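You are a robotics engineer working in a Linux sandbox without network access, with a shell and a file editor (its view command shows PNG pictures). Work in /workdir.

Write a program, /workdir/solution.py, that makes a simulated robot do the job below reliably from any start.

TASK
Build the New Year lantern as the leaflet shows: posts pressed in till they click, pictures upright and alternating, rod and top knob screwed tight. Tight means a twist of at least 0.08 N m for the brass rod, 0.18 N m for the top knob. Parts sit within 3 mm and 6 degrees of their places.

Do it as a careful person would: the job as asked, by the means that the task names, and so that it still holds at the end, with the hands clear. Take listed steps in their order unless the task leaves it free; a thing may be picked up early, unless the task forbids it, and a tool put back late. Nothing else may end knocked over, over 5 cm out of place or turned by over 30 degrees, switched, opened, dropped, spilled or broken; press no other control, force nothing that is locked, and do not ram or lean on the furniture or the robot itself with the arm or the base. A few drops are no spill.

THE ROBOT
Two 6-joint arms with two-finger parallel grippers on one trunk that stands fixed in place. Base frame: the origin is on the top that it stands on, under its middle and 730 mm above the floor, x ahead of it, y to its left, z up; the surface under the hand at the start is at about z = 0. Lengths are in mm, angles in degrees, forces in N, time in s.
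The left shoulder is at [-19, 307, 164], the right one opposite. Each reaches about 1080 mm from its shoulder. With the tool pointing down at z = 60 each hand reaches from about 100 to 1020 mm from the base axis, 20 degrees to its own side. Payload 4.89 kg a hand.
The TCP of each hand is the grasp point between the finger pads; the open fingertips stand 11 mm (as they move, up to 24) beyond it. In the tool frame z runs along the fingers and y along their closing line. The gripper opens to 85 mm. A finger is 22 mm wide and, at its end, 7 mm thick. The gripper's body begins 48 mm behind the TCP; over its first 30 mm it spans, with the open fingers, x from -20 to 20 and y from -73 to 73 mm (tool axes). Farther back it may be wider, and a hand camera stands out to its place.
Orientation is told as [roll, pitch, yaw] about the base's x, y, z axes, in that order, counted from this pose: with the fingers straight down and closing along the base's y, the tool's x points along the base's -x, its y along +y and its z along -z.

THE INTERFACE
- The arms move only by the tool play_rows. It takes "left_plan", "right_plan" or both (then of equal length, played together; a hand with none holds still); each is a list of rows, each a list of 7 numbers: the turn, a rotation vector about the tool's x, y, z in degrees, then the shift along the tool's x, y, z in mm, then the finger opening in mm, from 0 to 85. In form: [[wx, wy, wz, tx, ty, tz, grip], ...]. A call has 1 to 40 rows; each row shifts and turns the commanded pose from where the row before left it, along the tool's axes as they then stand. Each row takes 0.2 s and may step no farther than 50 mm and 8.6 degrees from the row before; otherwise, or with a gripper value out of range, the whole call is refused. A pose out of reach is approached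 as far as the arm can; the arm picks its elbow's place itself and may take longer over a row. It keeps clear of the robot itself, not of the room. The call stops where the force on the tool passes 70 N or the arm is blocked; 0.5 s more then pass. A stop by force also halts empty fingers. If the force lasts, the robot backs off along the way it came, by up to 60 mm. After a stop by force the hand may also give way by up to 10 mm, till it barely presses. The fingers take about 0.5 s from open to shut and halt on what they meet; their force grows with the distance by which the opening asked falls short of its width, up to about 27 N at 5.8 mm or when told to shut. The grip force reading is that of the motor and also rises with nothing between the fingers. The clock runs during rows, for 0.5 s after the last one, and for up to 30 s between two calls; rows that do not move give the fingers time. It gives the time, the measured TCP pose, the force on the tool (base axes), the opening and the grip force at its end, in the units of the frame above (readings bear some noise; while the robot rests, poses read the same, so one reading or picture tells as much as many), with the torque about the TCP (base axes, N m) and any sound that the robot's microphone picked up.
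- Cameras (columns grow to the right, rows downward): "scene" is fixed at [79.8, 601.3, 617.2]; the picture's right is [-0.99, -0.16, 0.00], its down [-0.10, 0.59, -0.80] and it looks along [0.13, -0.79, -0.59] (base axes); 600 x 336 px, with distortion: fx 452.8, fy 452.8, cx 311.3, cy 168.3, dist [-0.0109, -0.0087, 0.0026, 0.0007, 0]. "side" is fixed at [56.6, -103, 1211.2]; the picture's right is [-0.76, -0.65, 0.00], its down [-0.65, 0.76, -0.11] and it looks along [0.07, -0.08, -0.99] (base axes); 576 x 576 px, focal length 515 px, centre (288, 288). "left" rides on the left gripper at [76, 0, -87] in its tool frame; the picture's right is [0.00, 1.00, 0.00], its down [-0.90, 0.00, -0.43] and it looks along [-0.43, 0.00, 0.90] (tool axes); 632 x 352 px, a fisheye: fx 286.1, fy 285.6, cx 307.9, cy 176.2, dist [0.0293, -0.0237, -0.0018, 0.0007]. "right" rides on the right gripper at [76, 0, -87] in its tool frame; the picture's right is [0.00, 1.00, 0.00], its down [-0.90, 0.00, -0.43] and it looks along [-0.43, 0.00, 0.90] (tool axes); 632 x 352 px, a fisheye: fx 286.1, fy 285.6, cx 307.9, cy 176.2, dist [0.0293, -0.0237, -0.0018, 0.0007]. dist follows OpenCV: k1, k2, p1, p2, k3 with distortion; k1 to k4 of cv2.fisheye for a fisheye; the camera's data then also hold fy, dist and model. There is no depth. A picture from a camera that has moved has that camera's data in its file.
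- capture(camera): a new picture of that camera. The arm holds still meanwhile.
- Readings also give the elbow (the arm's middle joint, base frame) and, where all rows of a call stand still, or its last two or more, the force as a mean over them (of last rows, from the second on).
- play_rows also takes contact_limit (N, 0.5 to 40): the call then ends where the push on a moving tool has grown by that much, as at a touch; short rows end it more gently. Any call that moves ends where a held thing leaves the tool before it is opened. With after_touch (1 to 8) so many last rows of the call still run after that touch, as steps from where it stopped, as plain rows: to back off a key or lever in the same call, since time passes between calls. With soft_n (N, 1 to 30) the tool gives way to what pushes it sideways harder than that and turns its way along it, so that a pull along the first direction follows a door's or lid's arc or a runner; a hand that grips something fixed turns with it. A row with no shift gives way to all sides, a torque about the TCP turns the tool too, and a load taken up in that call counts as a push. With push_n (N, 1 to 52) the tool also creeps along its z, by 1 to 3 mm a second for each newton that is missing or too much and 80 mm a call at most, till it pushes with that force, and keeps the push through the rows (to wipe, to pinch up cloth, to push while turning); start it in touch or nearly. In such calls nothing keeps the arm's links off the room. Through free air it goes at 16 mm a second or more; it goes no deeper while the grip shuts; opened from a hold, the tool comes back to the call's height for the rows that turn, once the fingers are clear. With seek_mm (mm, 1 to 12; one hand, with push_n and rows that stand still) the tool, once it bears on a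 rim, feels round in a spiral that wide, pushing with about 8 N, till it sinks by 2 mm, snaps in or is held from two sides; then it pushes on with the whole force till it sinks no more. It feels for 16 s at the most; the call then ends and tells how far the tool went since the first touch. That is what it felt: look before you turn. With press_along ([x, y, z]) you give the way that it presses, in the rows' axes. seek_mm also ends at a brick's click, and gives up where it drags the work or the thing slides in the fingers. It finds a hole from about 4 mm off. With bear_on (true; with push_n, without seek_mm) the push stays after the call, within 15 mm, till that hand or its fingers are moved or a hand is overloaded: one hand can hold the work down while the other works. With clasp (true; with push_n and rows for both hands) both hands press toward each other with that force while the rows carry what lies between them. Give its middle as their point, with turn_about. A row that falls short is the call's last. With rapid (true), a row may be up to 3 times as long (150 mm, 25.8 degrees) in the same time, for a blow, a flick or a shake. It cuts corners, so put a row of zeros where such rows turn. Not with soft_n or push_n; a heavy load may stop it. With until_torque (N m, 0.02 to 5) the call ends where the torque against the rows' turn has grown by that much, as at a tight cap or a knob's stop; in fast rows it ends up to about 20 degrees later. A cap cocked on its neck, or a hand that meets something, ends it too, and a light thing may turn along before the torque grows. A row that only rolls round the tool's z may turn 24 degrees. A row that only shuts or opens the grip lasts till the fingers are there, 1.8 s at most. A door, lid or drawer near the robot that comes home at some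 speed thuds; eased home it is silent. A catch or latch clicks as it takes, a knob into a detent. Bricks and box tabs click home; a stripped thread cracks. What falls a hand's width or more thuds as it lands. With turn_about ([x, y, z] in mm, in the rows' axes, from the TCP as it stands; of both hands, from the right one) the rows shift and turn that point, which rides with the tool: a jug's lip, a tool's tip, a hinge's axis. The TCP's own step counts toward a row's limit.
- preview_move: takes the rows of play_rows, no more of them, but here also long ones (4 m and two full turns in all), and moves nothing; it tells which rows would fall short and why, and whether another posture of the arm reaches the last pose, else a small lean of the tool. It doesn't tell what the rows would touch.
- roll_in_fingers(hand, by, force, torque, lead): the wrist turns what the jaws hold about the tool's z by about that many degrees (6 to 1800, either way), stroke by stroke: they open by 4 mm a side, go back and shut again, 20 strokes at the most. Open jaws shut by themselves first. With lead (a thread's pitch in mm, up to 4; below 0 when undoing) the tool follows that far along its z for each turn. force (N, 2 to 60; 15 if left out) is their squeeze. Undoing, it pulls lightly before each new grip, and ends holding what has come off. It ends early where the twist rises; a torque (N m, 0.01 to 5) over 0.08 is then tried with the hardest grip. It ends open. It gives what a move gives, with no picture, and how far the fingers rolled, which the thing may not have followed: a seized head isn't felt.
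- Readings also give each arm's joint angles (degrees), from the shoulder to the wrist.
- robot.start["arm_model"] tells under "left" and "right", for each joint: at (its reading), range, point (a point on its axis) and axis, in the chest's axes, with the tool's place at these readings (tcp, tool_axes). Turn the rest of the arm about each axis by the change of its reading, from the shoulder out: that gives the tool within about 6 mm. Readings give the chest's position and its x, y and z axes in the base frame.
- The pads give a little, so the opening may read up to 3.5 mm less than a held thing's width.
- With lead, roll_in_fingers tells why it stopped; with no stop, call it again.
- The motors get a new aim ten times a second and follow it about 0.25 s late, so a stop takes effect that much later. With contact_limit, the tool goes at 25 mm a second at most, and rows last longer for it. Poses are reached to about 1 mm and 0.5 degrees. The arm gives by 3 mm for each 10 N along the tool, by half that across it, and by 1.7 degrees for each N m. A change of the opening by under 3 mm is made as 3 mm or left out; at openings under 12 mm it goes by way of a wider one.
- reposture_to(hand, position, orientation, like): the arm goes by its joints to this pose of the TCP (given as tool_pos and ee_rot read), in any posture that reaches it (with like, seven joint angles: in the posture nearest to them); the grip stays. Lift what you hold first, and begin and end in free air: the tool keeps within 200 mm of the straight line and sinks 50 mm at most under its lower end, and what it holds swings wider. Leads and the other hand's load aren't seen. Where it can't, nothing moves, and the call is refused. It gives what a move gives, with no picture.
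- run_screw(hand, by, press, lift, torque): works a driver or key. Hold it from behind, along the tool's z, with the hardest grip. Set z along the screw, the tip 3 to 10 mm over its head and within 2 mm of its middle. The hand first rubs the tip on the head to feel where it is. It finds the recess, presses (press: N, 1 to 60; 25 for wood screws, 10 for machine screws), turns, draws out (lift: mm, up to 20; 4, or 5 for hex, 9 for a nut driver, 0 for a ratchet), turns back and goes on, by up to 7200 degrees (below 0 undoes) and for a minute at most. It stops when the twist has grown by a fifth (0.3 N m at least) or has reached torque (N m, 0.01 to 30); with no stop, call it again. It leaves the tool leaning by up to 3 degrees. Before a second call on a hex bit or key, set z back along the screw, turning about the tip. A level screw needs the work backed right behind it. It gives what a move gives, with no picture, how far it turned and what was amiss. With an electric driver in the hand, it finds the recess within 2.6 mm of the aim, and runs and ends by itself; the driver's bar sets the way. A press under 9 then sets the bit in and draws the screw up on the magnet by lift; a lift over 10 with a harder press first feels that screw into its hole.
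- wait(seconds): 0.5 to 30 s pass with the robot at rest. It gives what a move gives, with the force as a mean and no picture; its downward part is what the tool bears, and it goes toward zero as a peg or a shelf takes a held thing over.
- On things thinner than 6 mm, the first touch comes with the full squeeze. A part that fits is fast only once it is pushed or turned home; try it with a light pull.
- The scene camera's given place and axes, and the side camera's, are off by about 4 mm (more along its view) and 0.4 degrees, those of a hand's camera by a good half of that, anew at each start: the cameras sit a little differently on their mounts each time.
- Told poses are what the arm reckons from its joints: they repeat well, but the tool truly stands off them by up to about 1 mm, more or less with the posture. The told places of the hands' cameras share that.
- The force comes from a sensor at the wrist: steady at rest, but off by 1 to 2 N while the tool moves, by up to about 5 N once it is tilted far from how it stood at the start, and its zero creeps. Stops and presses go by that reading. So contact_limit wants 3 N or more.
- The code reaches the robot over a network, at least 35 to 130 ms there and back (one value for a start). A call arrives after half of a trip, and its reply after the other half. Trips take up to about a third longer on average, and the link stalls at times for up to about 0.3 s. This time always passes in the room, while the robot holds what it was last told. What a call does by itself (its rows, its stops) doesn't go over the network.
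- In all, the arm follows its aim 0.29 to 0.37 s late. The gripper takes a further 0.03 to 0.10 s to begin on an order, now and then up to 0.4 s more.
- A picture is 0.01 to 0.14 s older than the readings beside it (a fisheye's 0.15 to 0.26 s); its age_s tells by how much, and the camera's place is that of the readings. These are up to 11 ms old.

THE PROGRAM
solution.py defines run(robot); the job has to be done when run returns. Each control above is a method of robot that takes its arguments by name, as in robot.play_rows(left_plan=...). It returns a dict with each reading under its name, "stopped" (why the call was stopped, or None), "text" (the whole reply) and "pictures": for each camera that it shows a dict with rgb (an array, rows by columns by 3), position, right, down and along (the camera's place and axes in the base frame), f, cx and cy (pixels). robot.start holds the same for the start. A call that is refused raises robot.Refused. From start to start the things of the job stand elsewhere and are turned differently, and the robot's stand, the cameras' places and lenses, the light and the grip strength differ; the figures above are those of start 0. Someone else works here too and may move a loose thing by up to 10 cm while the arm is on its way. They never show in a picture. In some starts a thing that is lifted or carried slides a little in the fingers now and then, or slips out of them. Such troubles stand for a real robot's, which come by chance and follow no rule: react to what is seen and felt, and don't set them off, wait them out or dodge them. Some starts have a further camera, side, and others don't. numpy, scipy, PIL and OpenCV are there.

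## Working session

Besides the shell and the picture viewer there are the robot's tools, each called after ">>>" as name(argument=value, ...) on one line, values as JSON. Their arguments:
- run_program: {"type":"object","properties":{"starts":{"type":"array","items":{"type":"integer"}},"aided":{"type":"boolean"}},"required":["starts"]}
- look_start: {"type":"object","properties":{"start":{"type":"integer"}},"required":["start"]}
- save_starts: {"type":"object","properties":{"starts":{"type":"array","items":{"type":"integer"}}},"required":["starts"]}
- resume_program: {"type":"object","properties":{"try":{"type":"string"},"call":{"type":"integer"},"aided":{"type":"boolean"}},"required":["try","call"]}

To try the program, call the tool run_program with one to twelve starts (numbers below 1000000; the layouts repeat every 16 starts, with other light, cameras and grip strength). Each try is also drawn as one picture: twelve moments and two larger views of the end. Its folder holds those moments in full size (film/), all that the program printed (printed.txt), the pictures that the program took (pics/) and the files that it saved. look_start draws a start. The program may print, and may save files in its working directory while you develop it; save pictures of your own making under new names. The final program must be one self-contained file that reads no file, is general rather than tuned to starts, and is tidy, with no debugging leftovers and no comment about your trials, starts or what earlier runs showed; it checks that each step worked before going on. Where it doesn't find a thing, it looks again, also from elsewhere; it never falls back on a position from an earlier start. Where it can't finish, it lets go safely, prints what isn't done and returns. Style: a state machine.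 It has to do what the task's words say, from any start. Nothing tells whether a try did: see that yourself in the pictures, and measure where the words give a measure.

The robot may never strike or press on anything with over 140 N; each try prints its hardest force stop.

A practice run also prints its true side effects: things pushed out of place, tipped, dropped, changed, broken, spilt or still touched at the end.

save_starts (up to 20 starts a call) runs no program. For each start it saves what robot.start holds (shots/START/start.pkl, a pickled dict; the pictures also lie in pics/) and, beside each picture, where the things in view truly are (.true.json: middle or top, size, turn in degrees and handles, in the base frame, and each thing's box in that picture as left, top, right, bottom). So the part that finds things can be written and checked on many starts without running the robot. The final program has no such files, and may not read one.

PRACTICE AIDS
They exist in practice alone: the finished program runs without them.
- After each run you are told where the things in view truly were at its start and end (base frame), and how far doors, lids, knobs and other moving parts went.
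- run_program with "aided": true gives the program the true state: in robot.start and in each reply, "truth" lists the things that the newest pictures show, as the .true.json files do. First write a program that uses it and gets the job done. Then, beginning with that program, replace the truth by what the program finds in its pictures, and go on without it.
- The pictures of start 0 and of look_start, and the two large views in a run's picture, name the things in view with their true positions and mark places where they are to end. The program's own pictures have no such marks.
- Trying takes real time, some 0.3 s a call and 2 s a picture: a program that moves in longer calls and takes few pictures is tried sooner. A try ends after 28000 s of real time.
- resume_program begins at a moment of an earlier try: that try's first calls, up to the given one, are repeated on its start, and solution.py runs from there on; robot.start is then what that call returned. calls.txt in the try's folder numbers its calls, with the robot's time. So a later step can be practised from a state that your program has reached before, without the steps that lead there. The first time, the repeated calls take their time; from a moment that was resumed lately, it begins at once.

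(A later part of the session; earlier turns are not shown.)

View /workdir/tmp/a.png

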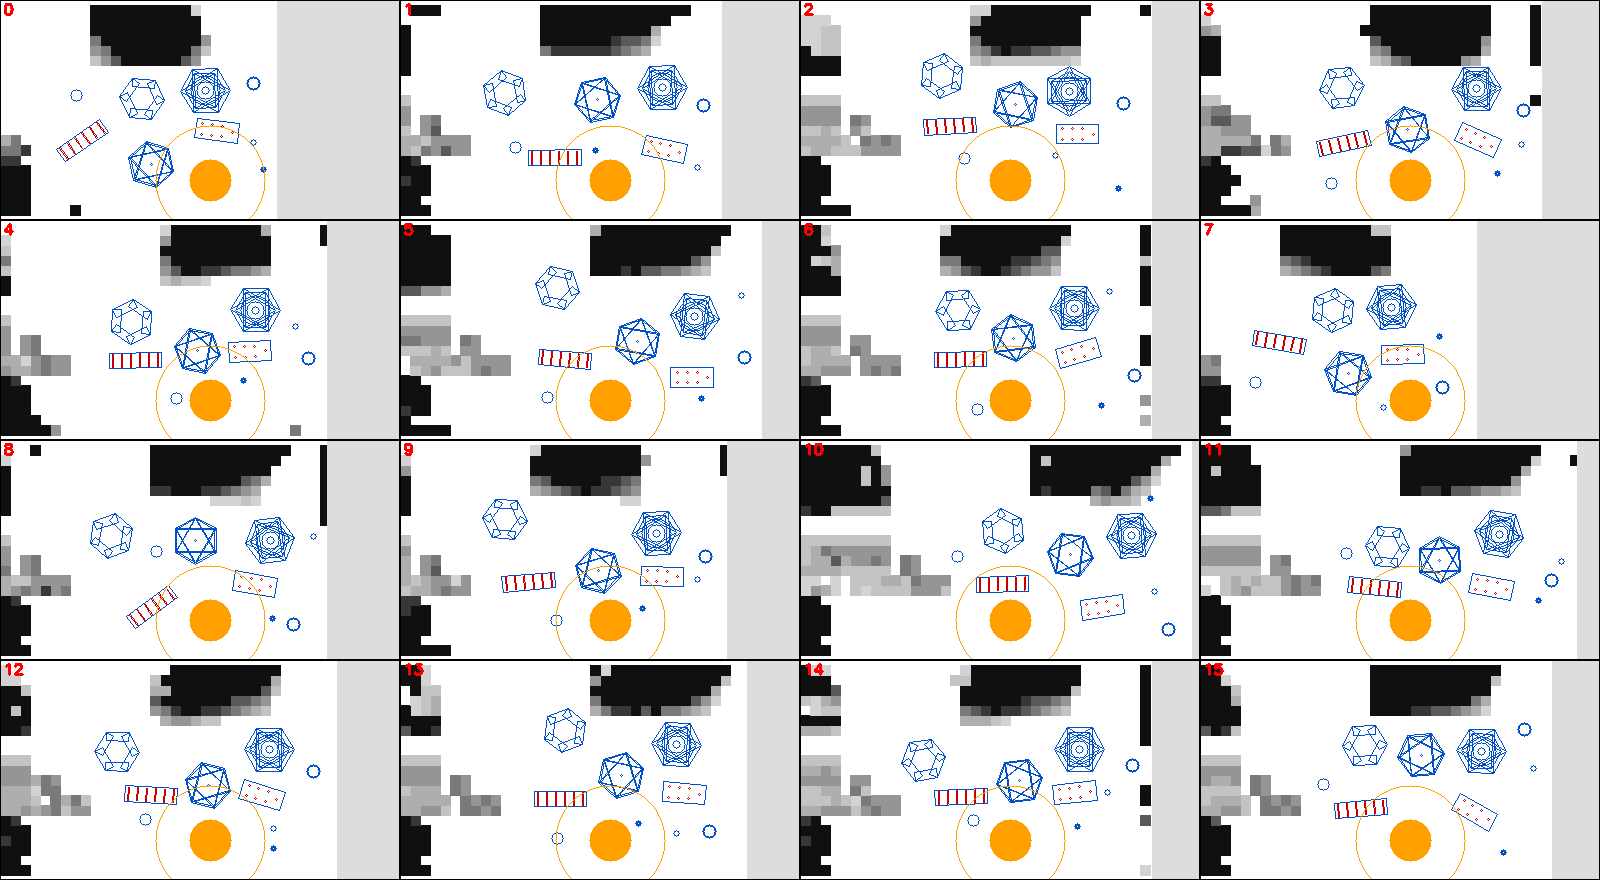

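```bash
cd /workdir && wc -l src/*.py && cat src/a_core.py
```

```text
  215 src/a_core.py
  276 src/b_world.py
  267 src/c_view.py
  153 src/d_parts.py
   70 src/e_find.py
  183 src/f_eye.py
  152 src/g_plan.py
  128 src/h_hand.py
  348 src/k_job.py
 1792 total
"""Builds the New Year lantern with the right arm, guided by its hand camera.

Lengths are in mm, angles in degrees, forces in N; places are in the robot's base frame.
"""
import collections
import functools
import itertools
import math

import cv2
import numpy as np
from scipy import ndimage, optimize
from scipy.spatial.transform import Rotation

# ---------------------------------------------------------------- small geometry

UP = np.array([0.0, 0.0, 1.0])
TOOL_DOWN = np.diag([-1.0, 1.0, -1.0])
MIRROR = np.diag([1.0, -1.0, 1.0])


def vec(*values):
    return np.hstack(values).astype(float)


def norm(v):
    return float(np.linalg.norm(v))


def unit(v):
    return v / (np.linalg.norm(v, axis=-1, keepdims=True) + 1e-12)


def wrap(angle, period=360.0):
    return (angle + period / 2) % period - period / 2


def heading(angle):
    return vec(math.cos(math.radians(angle)), math.sin(math.radians(angle)), 0)


def bearing(v):
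    return math.degrees(math.atan2(v[1], v[0]))


def turn(rotvec):
    return Rotation.from_rotvec(rotvec, degrees=True).as_matrix()


def rotvec_of(matrix):
    return Rotation.from_matrix(matrix).as_rotvec(degrees=True)


def yawed(angle):
    return turn(UP * angle)


def tool_axes(yaw, lean=0.0):
    """Tool axes: the camera sits on the side opposite to yaw; a positive lean lowers it, a negative one raises it."""
    return yawed(yaw) @ turn([0, -lean, 0]) @ TOOL_DOWN


class Pose:
    """A rigid placement: position p and axes R."""

    def __init__(self, p=(0, 0, 0), R=np.eye(3)):
        self.p, self.R = np.array(p, float), np.array(R, float)

    def __matmul__(self, other):
        return Pose(self.p + self.R @ other.p, self.R @ other.R)

    def __call__(self, points):
        return np.asarray(points, float) @ self.R.T + self.p

    def __add__(self, shift):
        return Pose(self.p + shift, self.R)

    def __sub__(self, shift):
        return Pose(self.p - shift, self.R)

    def inverse(self):
        return Pose(-self.R.T @ self.p, self.R.T)

    def towards(self, other, share):
        return Pose(self.p + share * (other.p - self.p), self.R @ turn(share * rotvec_of(self.R.T @ other.R)))

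    def gap_to(self, other):
        return norm(other.p - self.p), norm(rotvec_of(self.R.T @ other.R))

    @property
    def yaw(self):
        return bearing(self.R[:, 0])

    @property
    def tilt(self):
        return math.degrees(math.acos(np.clip(self.R[2, 2], -1, 1)))


def flat(xy, yaw=0.0, z=0.0):
    return Pose(vec(xy[:2], z), yawed(yaw))


class Trouble(Exception):
    """A step did not work; the state machine decides whether to try again."""


class Slipped(Trouble):
    """The held thing is no longer between the fingers."""


class Missing(Trouble):
    """A thing is not where it was thought to be."""

    def __init__(self, thing):
        super().__init__(f"the {thing.kind.name} is not where it was")
        self.thing = thing


# ---------------------------------------------------------------- the arm's shape

ARM_BASE = vec(60, -420, 164)
SHOULDER_OUT, FOREARM_IN, WRIST_OUT = 138.0, 131.0, 127.0
UPPER_ARM, FOREARM, WRIST_LINK, HAND = 425.0, 392.0, 100.0, 242.0
SIDE_OFFSET = SHOULDER_OUT - FOREARM_IN + WRIST_OUT
JOINT_LOW = vec(-165, -90, 0, 8, -60, 28, -171)
JOINT_HIGH = vec(165, 100, 0, 156, 265, 143, 171)
SHOULDER_RADIUS = 84.0
SHOULDER_SWEEP = SHOULDER_OUT + SHOULDER_RADIUS


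def chain(q):
    """Shoulder, elbow (both ends) and wrist points of the right arm, and its tool pose."""
    swing, lift, _, bend, nod, sway, roll = np.radians(q)
    ahead = vec(math.cos(swing), math.sin(swing), 0)
    left = vec(-ahead[1], ahead[0], 0)
    along = lambda angle: math.sin(angle) * ahead + math.cos(angle) * UP
    shoulder = ARM_BASE + SHOULDER_OUT * left
    elbow = shoulder + UPPER_ARM * along(lift)
    inner_elbow = elbow - FOREARM_IN * left
    wrist1 = inner_elbow + FOREARM * along(lift + bend)
    wrist2 = wrist1 + WRIST_OUT * left
    link = along(lift + bend - nod + math.pi / 2)
    wrist3 = wrist2 + WRIST_LINK * link
    z = left * math.cos(sway) - along(lift + bend - nod) * math.sin(sway)
    x = -link * math.cos(roll) - np.cross(z, link) * math.sin(roll)
    tool = Pose(wrist3 + HAND * z, np.stack([x, np.cross(z, x), z], 1))
    return (shoulder, elbow, inner_elbow, wrist1, wrist2, wrist3), tool


def tool_at(q):
    return chain(q)[1]


def joints_for(tool):
    """The right arm's joint angles, elbow up and facing its work, or None where it can't reach."""
    z = tool.R[:, 2]
    wrist = tool.p - HAND * z - ARM_BASE
    out = math.hypot(wrist[0], wrist[1])
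    if out < SIDE_OFFSET + 15:
        return None
    swing = bearing(wrist) - math.degrees(math.asin(SIDE_OFFSET / out))
    ahead, left = heading(swing), heading(swing + 90)
    link = unit(np.cross(z, left))
    reach, rise = (wrist - WRIST_LINK * link) @ ahead, (wrist - WRIST_LINK * link)[2]
    cosine = (reach ** 2 + rise ** 2 - UPPER_ARM ** 2 - FOREARM ** 2) / (2 * UPPER_ARM * FOREARM)
    if abs(cosine) > 1:
        return None
    bend = math.acos(cosine)
    lift = math.atan2(reach, rise) - math.atan2(FOREARM * math.sin(bend), UPPER_ARM + FOREARM * cosine)
    nod = lift + bend - math.atan2(-link[2], link @ ahead)
    sway = math.acos(np.clip(z @ left, -1, 1))
    roll = math.atan2(tool.R[:, 0] @ np.cross(link, z), -tool.R[:, 0] @ link)
    q = vec(wrap(swing), np.degrees([lift, 0, bend, nod, sway, roll]))
    return q if np.all(q >= JOINT_LOW) and np.all(q <= JOINT_HIGH) else None


def fingertip(opening):
    """How far the fingertips stand beyond the TCP."""
    return 11 + 57 * (math.sqrt(1 - ((opening / 2 - 5) / 57) ** 2) - 0.753)


def beads(a, b, radius, count):
    return np.c_[np.linspace(a, b, count), np.linspace(*np.broadcast_to(radius, 2), count)]


HAND_BODY = np.array([[0, -10, -68, 20], [0, 10, -68, 20], [0, -24, -88, 20], [0, 24, -88, 20], [0, 0, -120, 42],
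                      [82, 0, -101, 24], [55, 0, -115, 13], [-44, -7, -96, 16], [-44, 7, -96, 16],
                      [-44, 0, -111, 21], [0, 0, -160, 48], [0, 0, -195, 52]], float)


def hand_balls(opening):
    """Balls (x, y, z, radius) that cover the gripper and its camera, in the tool frame."""
    tip, half = fingertip(opening), opening / 2
    parts = [HAND_BODY]
    for side, edge in itertools.product((-1, 1), (-1, 1)):
        crank = vec(6 * edge, side * (56 + opening / 7), -62 - opening * 0.29)
        parts.append(beads((5 * edge, side * (half + 6), tip - 6), (5 * edge, side * (half + 6), tip - 33), 6, 4))
        parts.append(beads((11 * edge, side * (half + 7), tip - 45), (11 * edge, side * 13, -80), 8, 4))
        parts.append(beads((6 * edge, side * (half + 24), tip - 47), crank, 9, 4))
    return np.vstack(parts)


def arm_balls(points):
    shoulder, elbow, inner_elbow, wrist1, wrist2, wrist3 = points
    return np.vstack([beads(ARM_BASE, shoulder, SHOULDER_RADIUS, 5), beads(shoulder, elbow, SHOULDER_RADIUS, 9)[1:],
                      beads(inner_elbow, wrist1, (78, 62), 8), beads(wrist1, wrist2, 62, 4)[1:],
                      beads(wrist2, wrist3, 62, 3)[1:]])


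def placed(pose, balls):
    return np.c_[pose(balls[:, :3]), balls[:, 3]]


def ball_gap(a, b):
    return float((np.linalg.norm(a[:, None, :3] - b[None, :, :3], axis=2) - a[:, 3:] - b[:, 3]).min())
```

```bash
cd /workdir && cat src/b_world.py
```

```text
# ---------------------------------------------------------------- what is in the way

def solid(xy, top, radius=0.0, half=(0.0, 0.0), yaw=0.0, bottom=-50.0):
    """An upright solid whose footprint is a box with rounded corners."""
    return np.array([[xy[0], xy[1], *heading(yaw)[:2], half[0], half[1], radius, bottom, top]], float)


def solid_gaps(balls, solids):
    """Distance from each ball to each solid."""
    dx, dy = balls[:, :1] - solids[:, 0], balls[:, 1:2] - solids[:, 1]
    u = np.abs(dx * solids[:, 2] + dy * solids[:, 3]) - solids[:, 4]
    v = np.abs(dy * solids[:, 2] - dx * solids[:, 3]) - solids[:, 5]
    side = np.hypot(np.maximum(u, 0), np.maximum(v, 0)) + np.minimum(np.maximum(u, v), 0) - solids[:, 6]
    height = np.maximum(solids[:, 7] - balls[:, 2:3], balls[:, 2:3] - solids[:, 8])
    outside = np.hypot(np.maximum(side, 0), np.maximum(height, 0))
    return outside + np.minimum(np.maximum(side, height), 0) - balls[:, 3:]


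def hidden(points, eye, solids, grown=-0.15):
    """For each point, whether one of the solids stands between it and the eye."""
    cos, sin, radius = solids[:, 2], solids[:, 3], solids[:, 6] + grown
    x, y, way = points[:, :1] - solids[:, 0], points[:, 1:2] - solids[:, 1], (eye - points + 1e-7).T[:, :, None]
    square, lead = way[0] ** 2 + way[1] ** 2, x * way[0] + y * way[1]
    root = lead ** 2 - square * (x ** 2 + y ** 2 - (np.hypot(solids[:, 4], solids[:, 5]) + radius) ** 2)
    enter, leave = ((-lead + sign * np.sqrt(np.maximum(root, 0))) / square for sign in (-1, 1))
    for at, by, half in ((x * cos + y * sin, way[0] * cos + way[1] * sin, solids[:, 4] + radius),
                         (y * cos - x * sin, way[1] * cos - way[0] * sin, solids[:, 5] + radius),
                         (points[:, 2:] - solids[:, 7:].mean(1), way[2], np.ptp(solids[:, 7:], axis=1) / 2 + grown)):
        enter = np.maximum(enter, -at / by - half / np.abs(by))
        leave = np.minimum(leave, -at / by + half / np.abs(by))
    return np.any((leave > np.maximum(enter, 0)) & (enter < 1), 1)


MAST = np.vstack([beads((0, 0, 30), (0, 0, 60), 62, 2), beads((-80, 0, 90), (50, 0, 90), 45, 4),
                  beads((0, 0, 100), (-190, 0, 1100), 45, 22)])
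PEDESTAL = beads(ARM_BASE - 150 * UP, ARM_BASE, SHOULDER_RADIUS, 4)
WRIST_GUARD = np.array([[0, 0, -242, 77], [0, 0, -190, 75], [0, 0, -140, 57], [82, 0, -101, 28]], float)
NO_BALLS, NO_SOLIDS = np.zeros((0, 4)), np.zeros((0, 9))
WALL = solid((1260, 0), 2000, half=(500, 3000))
UNSEEN_TABLE = solid((400, -400), 280, half=(600, 1200))


class World:
    """The job's things, whatever else stands on the table, and the robot's parts that keep still."""

    def __init__(self):
        self.things = []
        self.clutter = UNSEEN_TABLE
        self.fixed = MAST

    def group(self, thing):
        """A thing and all that it holds."""
        return [thing] + [rider for other in self.things if other.holder is thing for rider in self.group(other)]

    def known(self, ignore=()):
        return np.vstack([NO_SOLIDS] + [thing.solids() for thing in self.things if thing.pose and thing not in ignore])

    def solids(self, ignore=()):
        return np.vstack([WALL, self.clutter, self.known(ignore)])

    def room(self, opening, load=NO_BALLS, ignore=()):
        """A function of the joint angles that gives three gaps: the hand's, the arm's, and the robot's to itself."""
        hand, solids = hand_balls(opening), self.solids(ignore)
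        body = hand[:len(HAND_BODY)]
        guard = np.vstack([WRIST_GUARD, body[:-2], hand[len(HAND_BODY)::3], load])
        carried = np.vstack([hand, load])

        def gaps(q):
            if q is None:
                return np.full(3, -math.inf)
            points, tool = chain(q)
            arm, front, low = arm_balls(points), placed(tool, guard), placed(tool, body)
            near = solids[solid_gaps(vec(tool((0, 0, -60)), 290)[None], solids)[0] < 0]
            ahead = placed(tool, carried)
            return vec(solid_gaps(ahead, near).min(initial=60), solid_gaps(arm, solids).min(),
                       min(ball_gap(np.vstack([arm, front]), self.fixed) + 5,
                           ball_gap(front, np.vstack([PEDESTAL, arm[:13]])) + 2,
                           (arm[:, 2] - arm[:, 3]).min(), (low[:, 2] - low[:, 3]).min(),
                           8 * (ahead[:, 2] - ahead[:, 3]).min() + 20))

        return gaps


# ---------------------------------------------------------------- moving the arms

ROW_MM, ROW_DEG = 45.0, 8.0
TRAVEL_ROOM = vec(22, 12, 4)


def eased(count):
    """Shares from 0 to 1 whose first and last steps are shorter than those in between."""
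    steps = np.minimum(1.0, np.minimum(np.arange(count) + 1, count - np.arange(count)) / 3)
    return np.cumsum(steps) / steps.sum()


def joint_steps(a, b, mm, degrees):
    """How many even steps keep the tool's steps from joints a to b within these sizes."""
    poses = [tool_at(a + (b - a) * s) for s in np.linspace(0, 1, 9)]
    gaps = np.array([p.gap_to(n) for p, n in zip(poses, poses[1:])]).max(0) * 8
    return max(1, math.ceil(max(gaps[0] / mm, gaps[1] / degrees)))


def rising(q, by, along=UP):
    """Joint waypoints that take the tool straight on by so much."""
    return [joints_for(tool_at(q) + step * along) for step in np.linspace(0, by, math.ceil(by / 70) + 1)[1:]]


def find_route(start, goal, room, tries=400):
    """Joint waypoints from start to goal that leave room, or None. Less room will do near the two ends."""
    ends = [(tool_at(q).p, room(q) - 1) for q in (start, goal)]
    draw = np.random.default_rng(1)

    def free(q, growth):
        place = tool_at(q).p
        need = np.min([TRAVEL_ROOM] + [gaps + growth * max(0, norm(place - p) - 25) for p, gaps in ends], 0)
        return np.all(room(q) >= need)

    def clear(a, b, growth):
        shares = np.linspace(0, 1, joint_steps(a, b, 16, 4) + 1)[1:]
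        return all(free(a + (b - a) * s, growth) for s in draw.permutation(shares))

    tall = lambda q: vec(q[0], -5, 0, 80, 75, 90, q[6])
    level = ends[1][0][2] - ends[0][0][2]
    options = [[]] + [rising(start, by + max(level, 0)) + rising(goal, by + max(-level, 0))[::-1]
                      for by in (0, 40, 90, 150, 220, 300)]
    options += [rising(start, out) + [tall(start), tall(goal)] + rising(goal, back)[::-1]
                for out, back in itertools.product((150, 60, 0), repeat=2)]
    for growth in (vec(0.12, 0, 0), 0.0):
        for via in options:
            if all(q is not None for q in via):
                legs = [(a, b) for a, b in zip([start] + via, via + [goal]) if np.abs(a - b).max() > 0.02]
                if all(clear(a, b, growth) for a, b in legs):
                    return [b for _, b in legs]
    return explore(start, goal, functools.partial(clear, growth=0.0), draw, tries)


def explore(start, goal, clear, draw, tries):
    """Grows a tree of short clear legs from both ends till they meet, then cuts the corners."""
    trees = [[[start]], [[goal]]]
    nearest = lambda tree, q: min(tree, key=lambda path: norm(path[-1] - q))
    for attempt in range(tries):
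        mine, other = trees[attempt % 2], trees[1 - attempt % 2]
        aim = draw.uniform(JOINT_LOW, JOINT_HIGH) * 0.6 + 0.4 * (start + goal) / 2
        path = nearest(mine, aim)
        q = path[-1] + unit(aim - path[-1]) * draw.uniform(8, 40)
        if joints_for(tool_at(q)) is None or norm(joints_for(tool_at(q)) - q) > 1 or not clear(path[-1], q):
            continue
        mine.append(path + [q])
        if clear(q, nearest(other, q)[-1]):
            whole = (mine[-1] + nearest(other, q)[::-1])[::1 - 2 * (attempt % 2)]
            kept = [0]
            while kept[-1] < len(whole) - 1:
                kept.append(next(k for k in range(len(whole) - 1, kept[-1], -1)
                                 if k == kept[-1] + 1 or clear(whole[kept[-1]], whole[k])))
            return [whole[k] for k in kept[1:]]
    return None


def read_tool(reply, hand):
    axes = Rotation.from_euler("xyz", reply[hand + "_ee_rot"], degrees=True).as_matrix()
    return Pose(reply[hand + "_tool_pos"], axes @ TOOL_DOWN)


def mirrored(pose):
    return Pose(MIRROR @ pose.p, MIRROR @ pose.R @ MIRROR)


def left_arm_balls(q):
    points, tool = chain(q)
    return np.vstack([PEDESTAL, arm_balls(points), placed(tool, hand_balls(85)[::2])]) * (1, -1, 1, 1)


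class Arm:
    """Drives the right arm along paths that are checked against the world."""

    def __init__(self, robot, world):
        self.robot, self.world = robot, world
        self.reply = robot.start
        self.aim = self.tool
        self.opening = min(self.gap, 85.0)
        self.held, self.least_gap = None, 0.0
        self.snapped = False

    @property
    def tool(self):
        return read_tool(self.reply, "right")

    pose = tool

    @property
    def joints(self):
        return vec(self.reply["right_joint angles"])

    @property
    def gap(self):
        return float(self.reply["right_finger_gap"])

    @property
    def force(self):
        return vec(self.reply["right_contact_force"])

    def room(self):
        carried = self.world.group(self.held) if self.held else []
        load = [(self.tool.inverse() @ thing.pose)(thing.kind.skin) for thing in carried]
        load = np.pad(np.vstack(load), ((0, 0), (0, 1)), constant_values=1) if load else NO_BALLS
        return self.world.room(max(self.opening, self.gap), load, carried)

    def reposture(self, hand, q):
        """Moves either arm by its joints, through free air."""
        tool = mirrored(tool_at(q)) if hand == "left" else tool_at(q)
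        angles = Rotation.from_matrix(tool.R @ TOOL_DOWN).as_euler("xyz", degrees=True)
        self.reply = self.robot.reposture_to(hand=hand, position=tool.p.tolist(), orientation=angles.tolist(),
                                             like=q.tolist())
        self.aim = self.tool if hand == "right" else self.aim

    def rows_through(self, poses):
        rows, last = [], self.aim
        for pose in poses:
            step = last.inverse() @ pose
            rows.append([*map(float, rotvec_of(step.R)), *map(float, step.p), float(self.opening)])
            last = pose
        return rows

    def play(self, poses, **options):
        """Plays rows through these poses; tells whether the tool got to the last one."""
        for first in range(0, len(poses), 40):
            part = poses[first:first + 40]
            self.reply = self.robot.play_rows(right_plan=self.rows_through(part), **options)
            self.snapped |= "heard: snap" in self.reply["text"]
            note("play", self)
            if self.held and (self.gap < self.least_gap or "left the tool" in (self.reply["stopped"] or "")):
                self.aim = self.tool
                raise Slipped(f"the {self.held.kind.name} slipped out of the fingers")
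            off, twisted = self.tool.gap_to(part[-1])
            arrived = not self.reply["stopped"] and off < 2.5 and twisted < 1.5
            self.aim = part[-1].towards(self.tool, 0.3) if arrived and "push_n" not in options else self.tool
            if not arrived:
                return False
        return True

    def line(self, goal, mm=ROW_MM, degrees=ROW_DEG, **options):
        off, twisted = self.aim.gap_to(goal)
        count = max(1, math.ceil(max(off / mm, twisted / degrees)))
        return self.play([self.aim.towards(goal, s) for s in eased(count + 2 * (count > 1))], **options)

    def shift(self, by, mm=ROW_MM, **options):
        return self.line(self.aim + by, mm, **options)

    def settle(self, goal, within=0.35):
        """Goes to a near pose, and again till the reading agrees with it sideways."""
        self.line(goal, 20)
        for attempt in range(4):
            if norm((self.tool.p - goal.p)[:2]) < within * (1 + attempt / 4):
                return
            self.play([goal + 1.5 * UP, goal])

    def set_fingers(self, opening):
        self.opening = float(np.clip(opening, 0, 85))
        self.play([self.aim] * 2)

    def follow(self, waypoints):
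        poses = []
        for a, b in zip([self.joints] + waypoints, waypoints):
            count = joint_steps(a, b, ROW_MM - 4, ROW_DEG - 0.6)
            poses += [tool_at(a + (b - a) * s) for s in eased(count + 2 * (count > 1))]
        return self.play(poses)

    def travel(self, goal):
        q = joints_for(goal)
        waypoints = None if q is None else find_route(self.joints, q, self.room())
        if waypoints is None:
            raise Trouble("no clear way for the arm")
        if not self.follow(waypoints):
            raise Trouble("the arm did not get through")
```

```bash
cd /workdir && cat src/c_view.py
```

```text
# ---------------------------------------------------------------- pictures and outlines

CAMERA_MOUNT = Pose((76, 0, -87), Rotation.from_matrix([[0, -0.903, -0.43], [1, 0, 0], [0, -0.43, 0.903]]).as_matrix())


COLOURS = ("wood", "red", "dark", "gold", "green", "white", "cream")


def ramp(value, none, full):
    return np.clip((value - none) / (full - none), 0, 1)


def colour_shares(rgb, usable):
    """How much each pixel looks like each of the job's colours, judged against the table's wood."""
    logs = np.log(cv2.GaussianBlur(rgb.astype(np.float32), (0, 0), 0.7) + 6)
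    hues = np.dstack([logs[..., 0] - logs[..., 1], logs[..., 1] - logs[..., 2], logs[..., 1]])
    wood, pool = vec(0.15, 0.27, 4.9), hues[::3, ::3][usable[::3, ::3] > 0]
    for window in (1.0, 0.6, 0.6):
        alike = pool[np.all(np.abs(pool - wood) < (0.11 * window, 0.14 * window, 0.8), 1)]
        wood = np.median(alike, 0) if len(alike) > 200 else wood
    red, yellow, light = np.moveaxis(hues - wood.astype(np.float32), 2, 0)
    tint = red - 0.4 * yellow
    scarlet = ramp(tint, 0.2, 0.35) * ramp(light + red, -0.6, -0.35)
    gold = ramp(yellow - 0.9 * np.maximum(red, 0), 0.2, 0.4)
    return np.dstack([
        ramp(np.abs(tint), 0.09, 0.05) * ramp(yellow, -0.14, -0.09) * ramp(yellow, 0.3, 0.2) * ramp(light, -1.4, -1.1),
        scarlet, ramp(tint, 0.06, 0.14) * ramp(light + red, -0.1, -0.35) * (1 - scarlet) * (1 - gold), gold,
        ramp(red, -0.18, -0.3) * ramp(yellow, -0.25, -0.15),
        ramp(yellow, -0.07, -0.12) * ramp(np.abs(red + 0.08), 0.14, 0.09) * ramp(light, -0.6, -0.3),
        ramp(tint, -0.02, -0.045) * ramp(red, -0.25, -0.18) * ramp(yellow, -0.15, -0.1) * ramp(yellow, 0.4, 0.3)])


class View:
    """A hand camera's picture, which maps between points and pixels."""

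    def __init__(self, picture, tool, opening=85.0, mount=CAMERA_MOUNT):
        self.rgb = np.asarray(picture["rgb"])
        self.focal = vec(picture["f"], picture.get("fy", picture["f"]))
        self.centre = vec(picture["cx"], picture["cy"])
        self.bend = vec(picture["dist"])
        self.tool = tool
        self.camera = tool @ mount
        self.tones = cv2.GaussianBlur(np.sqrt(self.rgb.astype(np.float32) / 255), (0, 0), 0.6)
        rows, columns = np.indices(self.rgb.shape[:2])
        self.open = (np.hypot(columns - self.centre[0], rows - self.centre[1]) < 1.07 * self.focal[0]).astype(np.uint8)
        self.open[:3] = self.open[-3:] = self.open[:, :3] = self.open[:, -3:] = 0
        self.hide(placed(tool, np.vstack([HAND_BODY[:2], hand_balls(opening)[len(HAND_BODY):]])), 3)

    def colours(self):
        return colour_shares(self.rgb, self.open).astype(np.float32)

    def hide(self, balls, margin=0.0):
        """Marks the pixels that these balls cover as telling nothing."""
        local = (balls[:, :3] - self.camera.p) @ self.camera.R
        away = np.linalg.norm(local, axis=1)
        for pixel, size, ahead in zip(self.pixels(balls[:, :3]), (balls[:, 3] + margin) / away, local[:, 2] / away):
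            if size < 1 and ahead > 0.17:
                cv2.circle(self.open, tuple(int(round(c)) for c in pixel),
                           int(1.08 * self.focal[0] * math.asin(size)) + 1, 0, -1)

    def distortion(self, angle):
        return 1 + np.polyval(vec(self.bend[::-1], 0), angle ** 2)

    def pixels(self, points, camera=None):
        camera = camera or self.camera
        local = (np.asarray(points, float) - camera.p) @ camera.R
        out = np.hypot(local[..., 0], local[..., 1]) + 1e-9
        angle = np.minimum(np.arctan2(out, local[..., 2]), 1.4)
        return local[..., :2] * (angle * self.distortion(angle) / out)[..., None] * self.focal + self.centre

    def rays(self, pixels):
        offset = (np.asarray(pixels, float) - self.centre) / self.focal
        bent = np.hypot(offset[..., 0], offset[..., 1]) + 1e-9
        angle = bent
        for _ in range(8):
            angle = bent / self.distortion(np.minimum(angle, 1.4))
        local = np.concatenate([offset * (np.sin(angle) / bent)[..., None], np.cos(angle)[..., None]], -1)
        return local @ self.camera.R.T

    def on_level(self, pixels, z):
        rays = self.rays(pixels)
        return self.camera.p + rays * ((z - self.camera.p[2]) / rays[..., 2])[..., None]

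    def shows(self, pixels):
        return sample(self.open, pixels, cv2.INTER_NEAREST) > 0


def sample(image, pixels, method=cv2.INTER_LINEAR):
    """The image's values at any array of pixels; zero outside it."""
    spots = np.asarray(pixels, np.float32).reshape(-1, 2)
    padded = np.resize(spots, (len(spots) // 1024 + 1, 1024, 2))
    values = cv2.remap(image, padded, None, method).reshape(-1, *image.shape[2:])
    return values[:len(spots)].reshape(*np.shape(pixels)[:-1], *image.shape[2:])


# An outline has a row for each sample of an edge: its point, its tangent, the direction across it, and
# 1 where the picture gets lighter in that direction, -1 where darker, 0 where it may do either.

def segment(a, b, across, lighter=0, spacing=3.0):
    a, b = vec(a), vec(b)
    count = max(2, round(norm(b - a) / spacing))
    points = a + (b - a) * (np.arange(count)[:, None] + 0.5) / count
    return np.c_[points, np.tile(vec(unit(b - a), across, lighter), (count, 1))]


def circle(radius, z, lighter=0, centre=(0, 0), count=24):
    out = np.array([heading(360 * k / count) for k in range(count)])
    return np.c_[vec(centre[:2], z) + radius * out, np.cross(UP, out), out, np.full(count, lighter)]


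def rectangle(half_x, half_y, z, lighter=0, spacing=3.0):
    return np.vstack([segment((-half_x, s * half_y, z), (half_x, s * half_y, z), (0, s, 0), lighter, spacing)
                      for s in (-1, 1)] +
                     [segment((s * half_x, -half_y * 0.7, z), (s * half_x, half_y * 0.7, z), (s, 0, 0), lighter, spacing)
                      for s in (-1, 1)])


def moved(pose, outline):
    return np.c_[pose(outline[:, :3]), outline[:, 3:6] @ pose.R.T, outline[:, 6:9] @ pose.R.T, outline[:, 9]]


def sixfold(outline):
    return np.vstack([moved(flat((0, 0), 60 * k), outline) for k in range(6)])


def hexagon(radius, z, lighter=0, spacing=5.0):
    return sixfold(segment(radius * heading(0) + z * UP, radius * heading(60) + z * UP, heading(30), lighter, spacing))


def flanks(eye, radius, low, high, centre=(0, 0), lighter=0, spacing=4.0):
    """The two lines along which an upright cylinder's side turns away from the eye."""
    towards = vec(eye[:2], 0) - vec(centre[:2], 0)
    spread = math.degrees(math.acos(min(1.0, radius / (norm(towards) + 1e-9))))
    outs = [heading(bearing(towards) + s * spread) for s in (-1, 1)]
    return np.vstack([segment(vec(centre[:2], low) + radius * out, vec(centre[:2], high) + radius * out, out,
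                              lighter, spacing) for out in outs])


def facing(outline, eye, sign=1):
    """The samples whose outward direction points to the eye's side, or with sign -1 away from it."""
    return outline[sign * np.sum((eye - outline[:, :3]) * outline[:, 6:9], 1) > 0]


def in_picture(view, outline):
    """Pixels and unit normals of an outline that is given in the base frame."""
    pixels = view.pixels(outline[:, :3])
    along = unit(view.pixels(outline[:, :3] + 0.2 * outline[:, 3:6]) - pixels)
    normals = np.c_[-along[:, 1], along[:, 0]]
    outward = np.sum(normals * (view.pixels(outline[:, :3] + 0.2 * outline[:, 6:9]) - pixels), 1)
    return pixels, normals * np.where(outward < 0, -1, 1)[:, None]


EDGE_FLOOR, EDGE_FULL = 0.02, 0.09


def edge_profiles(view, outline, reach):
    """For each sample, how strong an edge lies at each half pixel along its normal."""
    pixels, normals = in_picture(view, outline)
    offsets = np.arange(-2 * reach - 2, 2 * reach + 3) / 2
    spots = pixels[:, None] + offsets[:, None] * normals[:, None]
    sideways = np.c_[normals[:, 1], -normals[:, 0]][:, None]
    tones = sum(sample(view.tones, spots + s * sideways) for s in (-1.2, 0, 1.2)) / 3
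    change = tones[:, 4:] - tones[:, :-4]
    strength = np.linalg.norm(change, axis=2)
    strength[(change @ vec(0.5, 0.3, 0.2)) * outline[:, 9:] < 0] = 0
    seen = view.shows(spots)
    strength[~(seen[:, 4:] & seen[:, :-4])] = 0
    return pixels, normals, offsets[2:-2], strength


def find_edges(view, outline, reach):
    """The nearest clear edge to each sample: its pixel, the normal there, a weight and the offset."""
    pixels, normals, offsets, strength = edge_profiles(view, outline, reach)
    before, middle, after = strength[:, :-2], strength[:, 1:-1], strength[:, 2:]
    peaks = (middle >= before) & (middle > after) & (middle > EDGE_FLOOR) & (before > 0) & (after > 0)
    merit = peaks * np.sqrt(middle) * np.exp(-0.7 * (offsets[1:-1] / reach) ** 2)
    rows, best = np.arange(len(pixels)), merit.argmax(1)
    a, b, c = before[rows, best], middle[rows, best], after[rows, best]
    offset = offsets[1:-1][best] + 0.25 * (a - c) / np.minimum(a - 2 * b + c, -1e-6)
    weight = (merit[rows, best] > 0) * np.minimum(1, b / EDGE_FULL)
    offset = np.where(weight > 0, offset, 0)
    return pixels + offset[:, None] * normals, normals, weight, offset


def nudged(pose, change):
    """The pose shifted and turned along its own axes."""
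    return pose @ Pose(change[:3], turn(change[3:]))


def in_sight(view, points, blockers):
    return view.shows(view.pixels(points)) & ~hidden(points, view.camera.p, blockers, 1.0)


def fit_outline(views, shape, pose, slack, blockers=NO_SOLIDS, reaches=(4, 3, 2, 2), mount_slack=None):
    """Fits a shape's pose to the edges in the views.

    shape(eye) gives the outline seen from eye, in the thing's own frame; slack says how far each of the pose's
    six values may stray. With mount_slack the camera's mount is fitted too. Gives the pose, the share of
    the visible outline that lies on edges, and the mount.
    """
    mount = views[0].tool.inverse() @ views[0].camera
    scale = vec(slack, np.zeros(6) if mount_slack is None else mount_slack)
    free = np.flatnonzero(scale)

    def unpack(values):
        change = np.zeros(12)
        change[free] = values * scale[free]
        return nudged(pose, change[:6]), nudged(mount, change[6:])

    def match(values, reach):
        thing, camera = unpack(values)
        found = []
        for view in views:
            view.camera = view.camera if mount_slack is None else view.tool @ camera
            outline = shape(thing.inverse()(view.camera.p))
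            outline = outline[in_sight(view, thing(outline[:, :3]), blockers)]
            if len(outline):
                found.append((view, outline[:, :3], *find_edges(view, moved(thing, outline), reach)))
        return found

    def errors(values, found):
        thing, camera = unpack(values)
        return vec(*[weight * np.sum(normals * (view.pixels(
            thing(points), None if mount_slack is None else view.tool @ camera) - pixels), 1)
            for view, points, pixels, normals, weight, _ in found], 0.5 * values)

    values = np.zeros(len(free))
    for reach in reaches:
        found = match(values, reach)
        if not found:
            return pose, 0.0, mount
        values = optimize.least_squares(errors, values, args=(found,), loss="cauchy", f_scale=reach / 4,
                                        max_nfev=12).x
    hits = [(weight > 0.3) & (np.abs(offset) < 1.0) for *_, weight, offset in match(values, 2)]
    thing, camera = unpack(values)
    return thing, float(vec(*hits).mean()) if sum(map(len, hits)) > 8 else 0.0, camera


def disc(reach, step=1.0):
    """Level shifts up to this long."""
    line = np.arange(-math.ceil(reach / step), math.ceil(reach / step) + 1) * step
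    return np.array([(x, y, 0) for x in line for y in line if math.hypot(x, y) <= reach + 0.1], float)


def search_outline(views, shape, pose, shifts, turns=(0,), blockers=NO_SOLIDS):
    """The pose, shifted and turned about the upright by those of the given amounts that lay most of it on edges."""
    best = (-1.0, pose)
    for angle in turns:
        thing, score = Pose(pose.p, yawed(angle) @ pose.R), -1e-4 * np.linalg.norm(shifts, axis=1)
        for view in views:
            outline = moved(thing, shape(thing.inverse()(view.camera.p)))
            outline = outline[~hidden(outline[:, :3], view.camera.p, blockers)]
            outline = outline[::max(1, len(outline) // 200)]
            if len(outline):
                _, normals = in_picture(view, outline)
                spots = view.pixels(outline[None, :, :3] + shifts[:, None])
                change = sample(view.tones, spots + 1.5 * normals) - sample(view.tones, spots - 1.5 * normals)
                strength = np.minimum(np.linalg.norm(change, axis=2) / (1.5 * EDGE_FULL), 1)
                strength[(change @ vec(0.5, 0.3, 0.2)) * outline[:, 9] < 0] = 0
                seen = view.shows(spots)
                score = score + (strength * seen).sum(1) / np.maximum(seen.sum(1), 0.6 * len(outline))
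        if score.max() > best[0]:
            best = (float(score.max()), thing + shifts[score.argmax()])
    return best[1]
```

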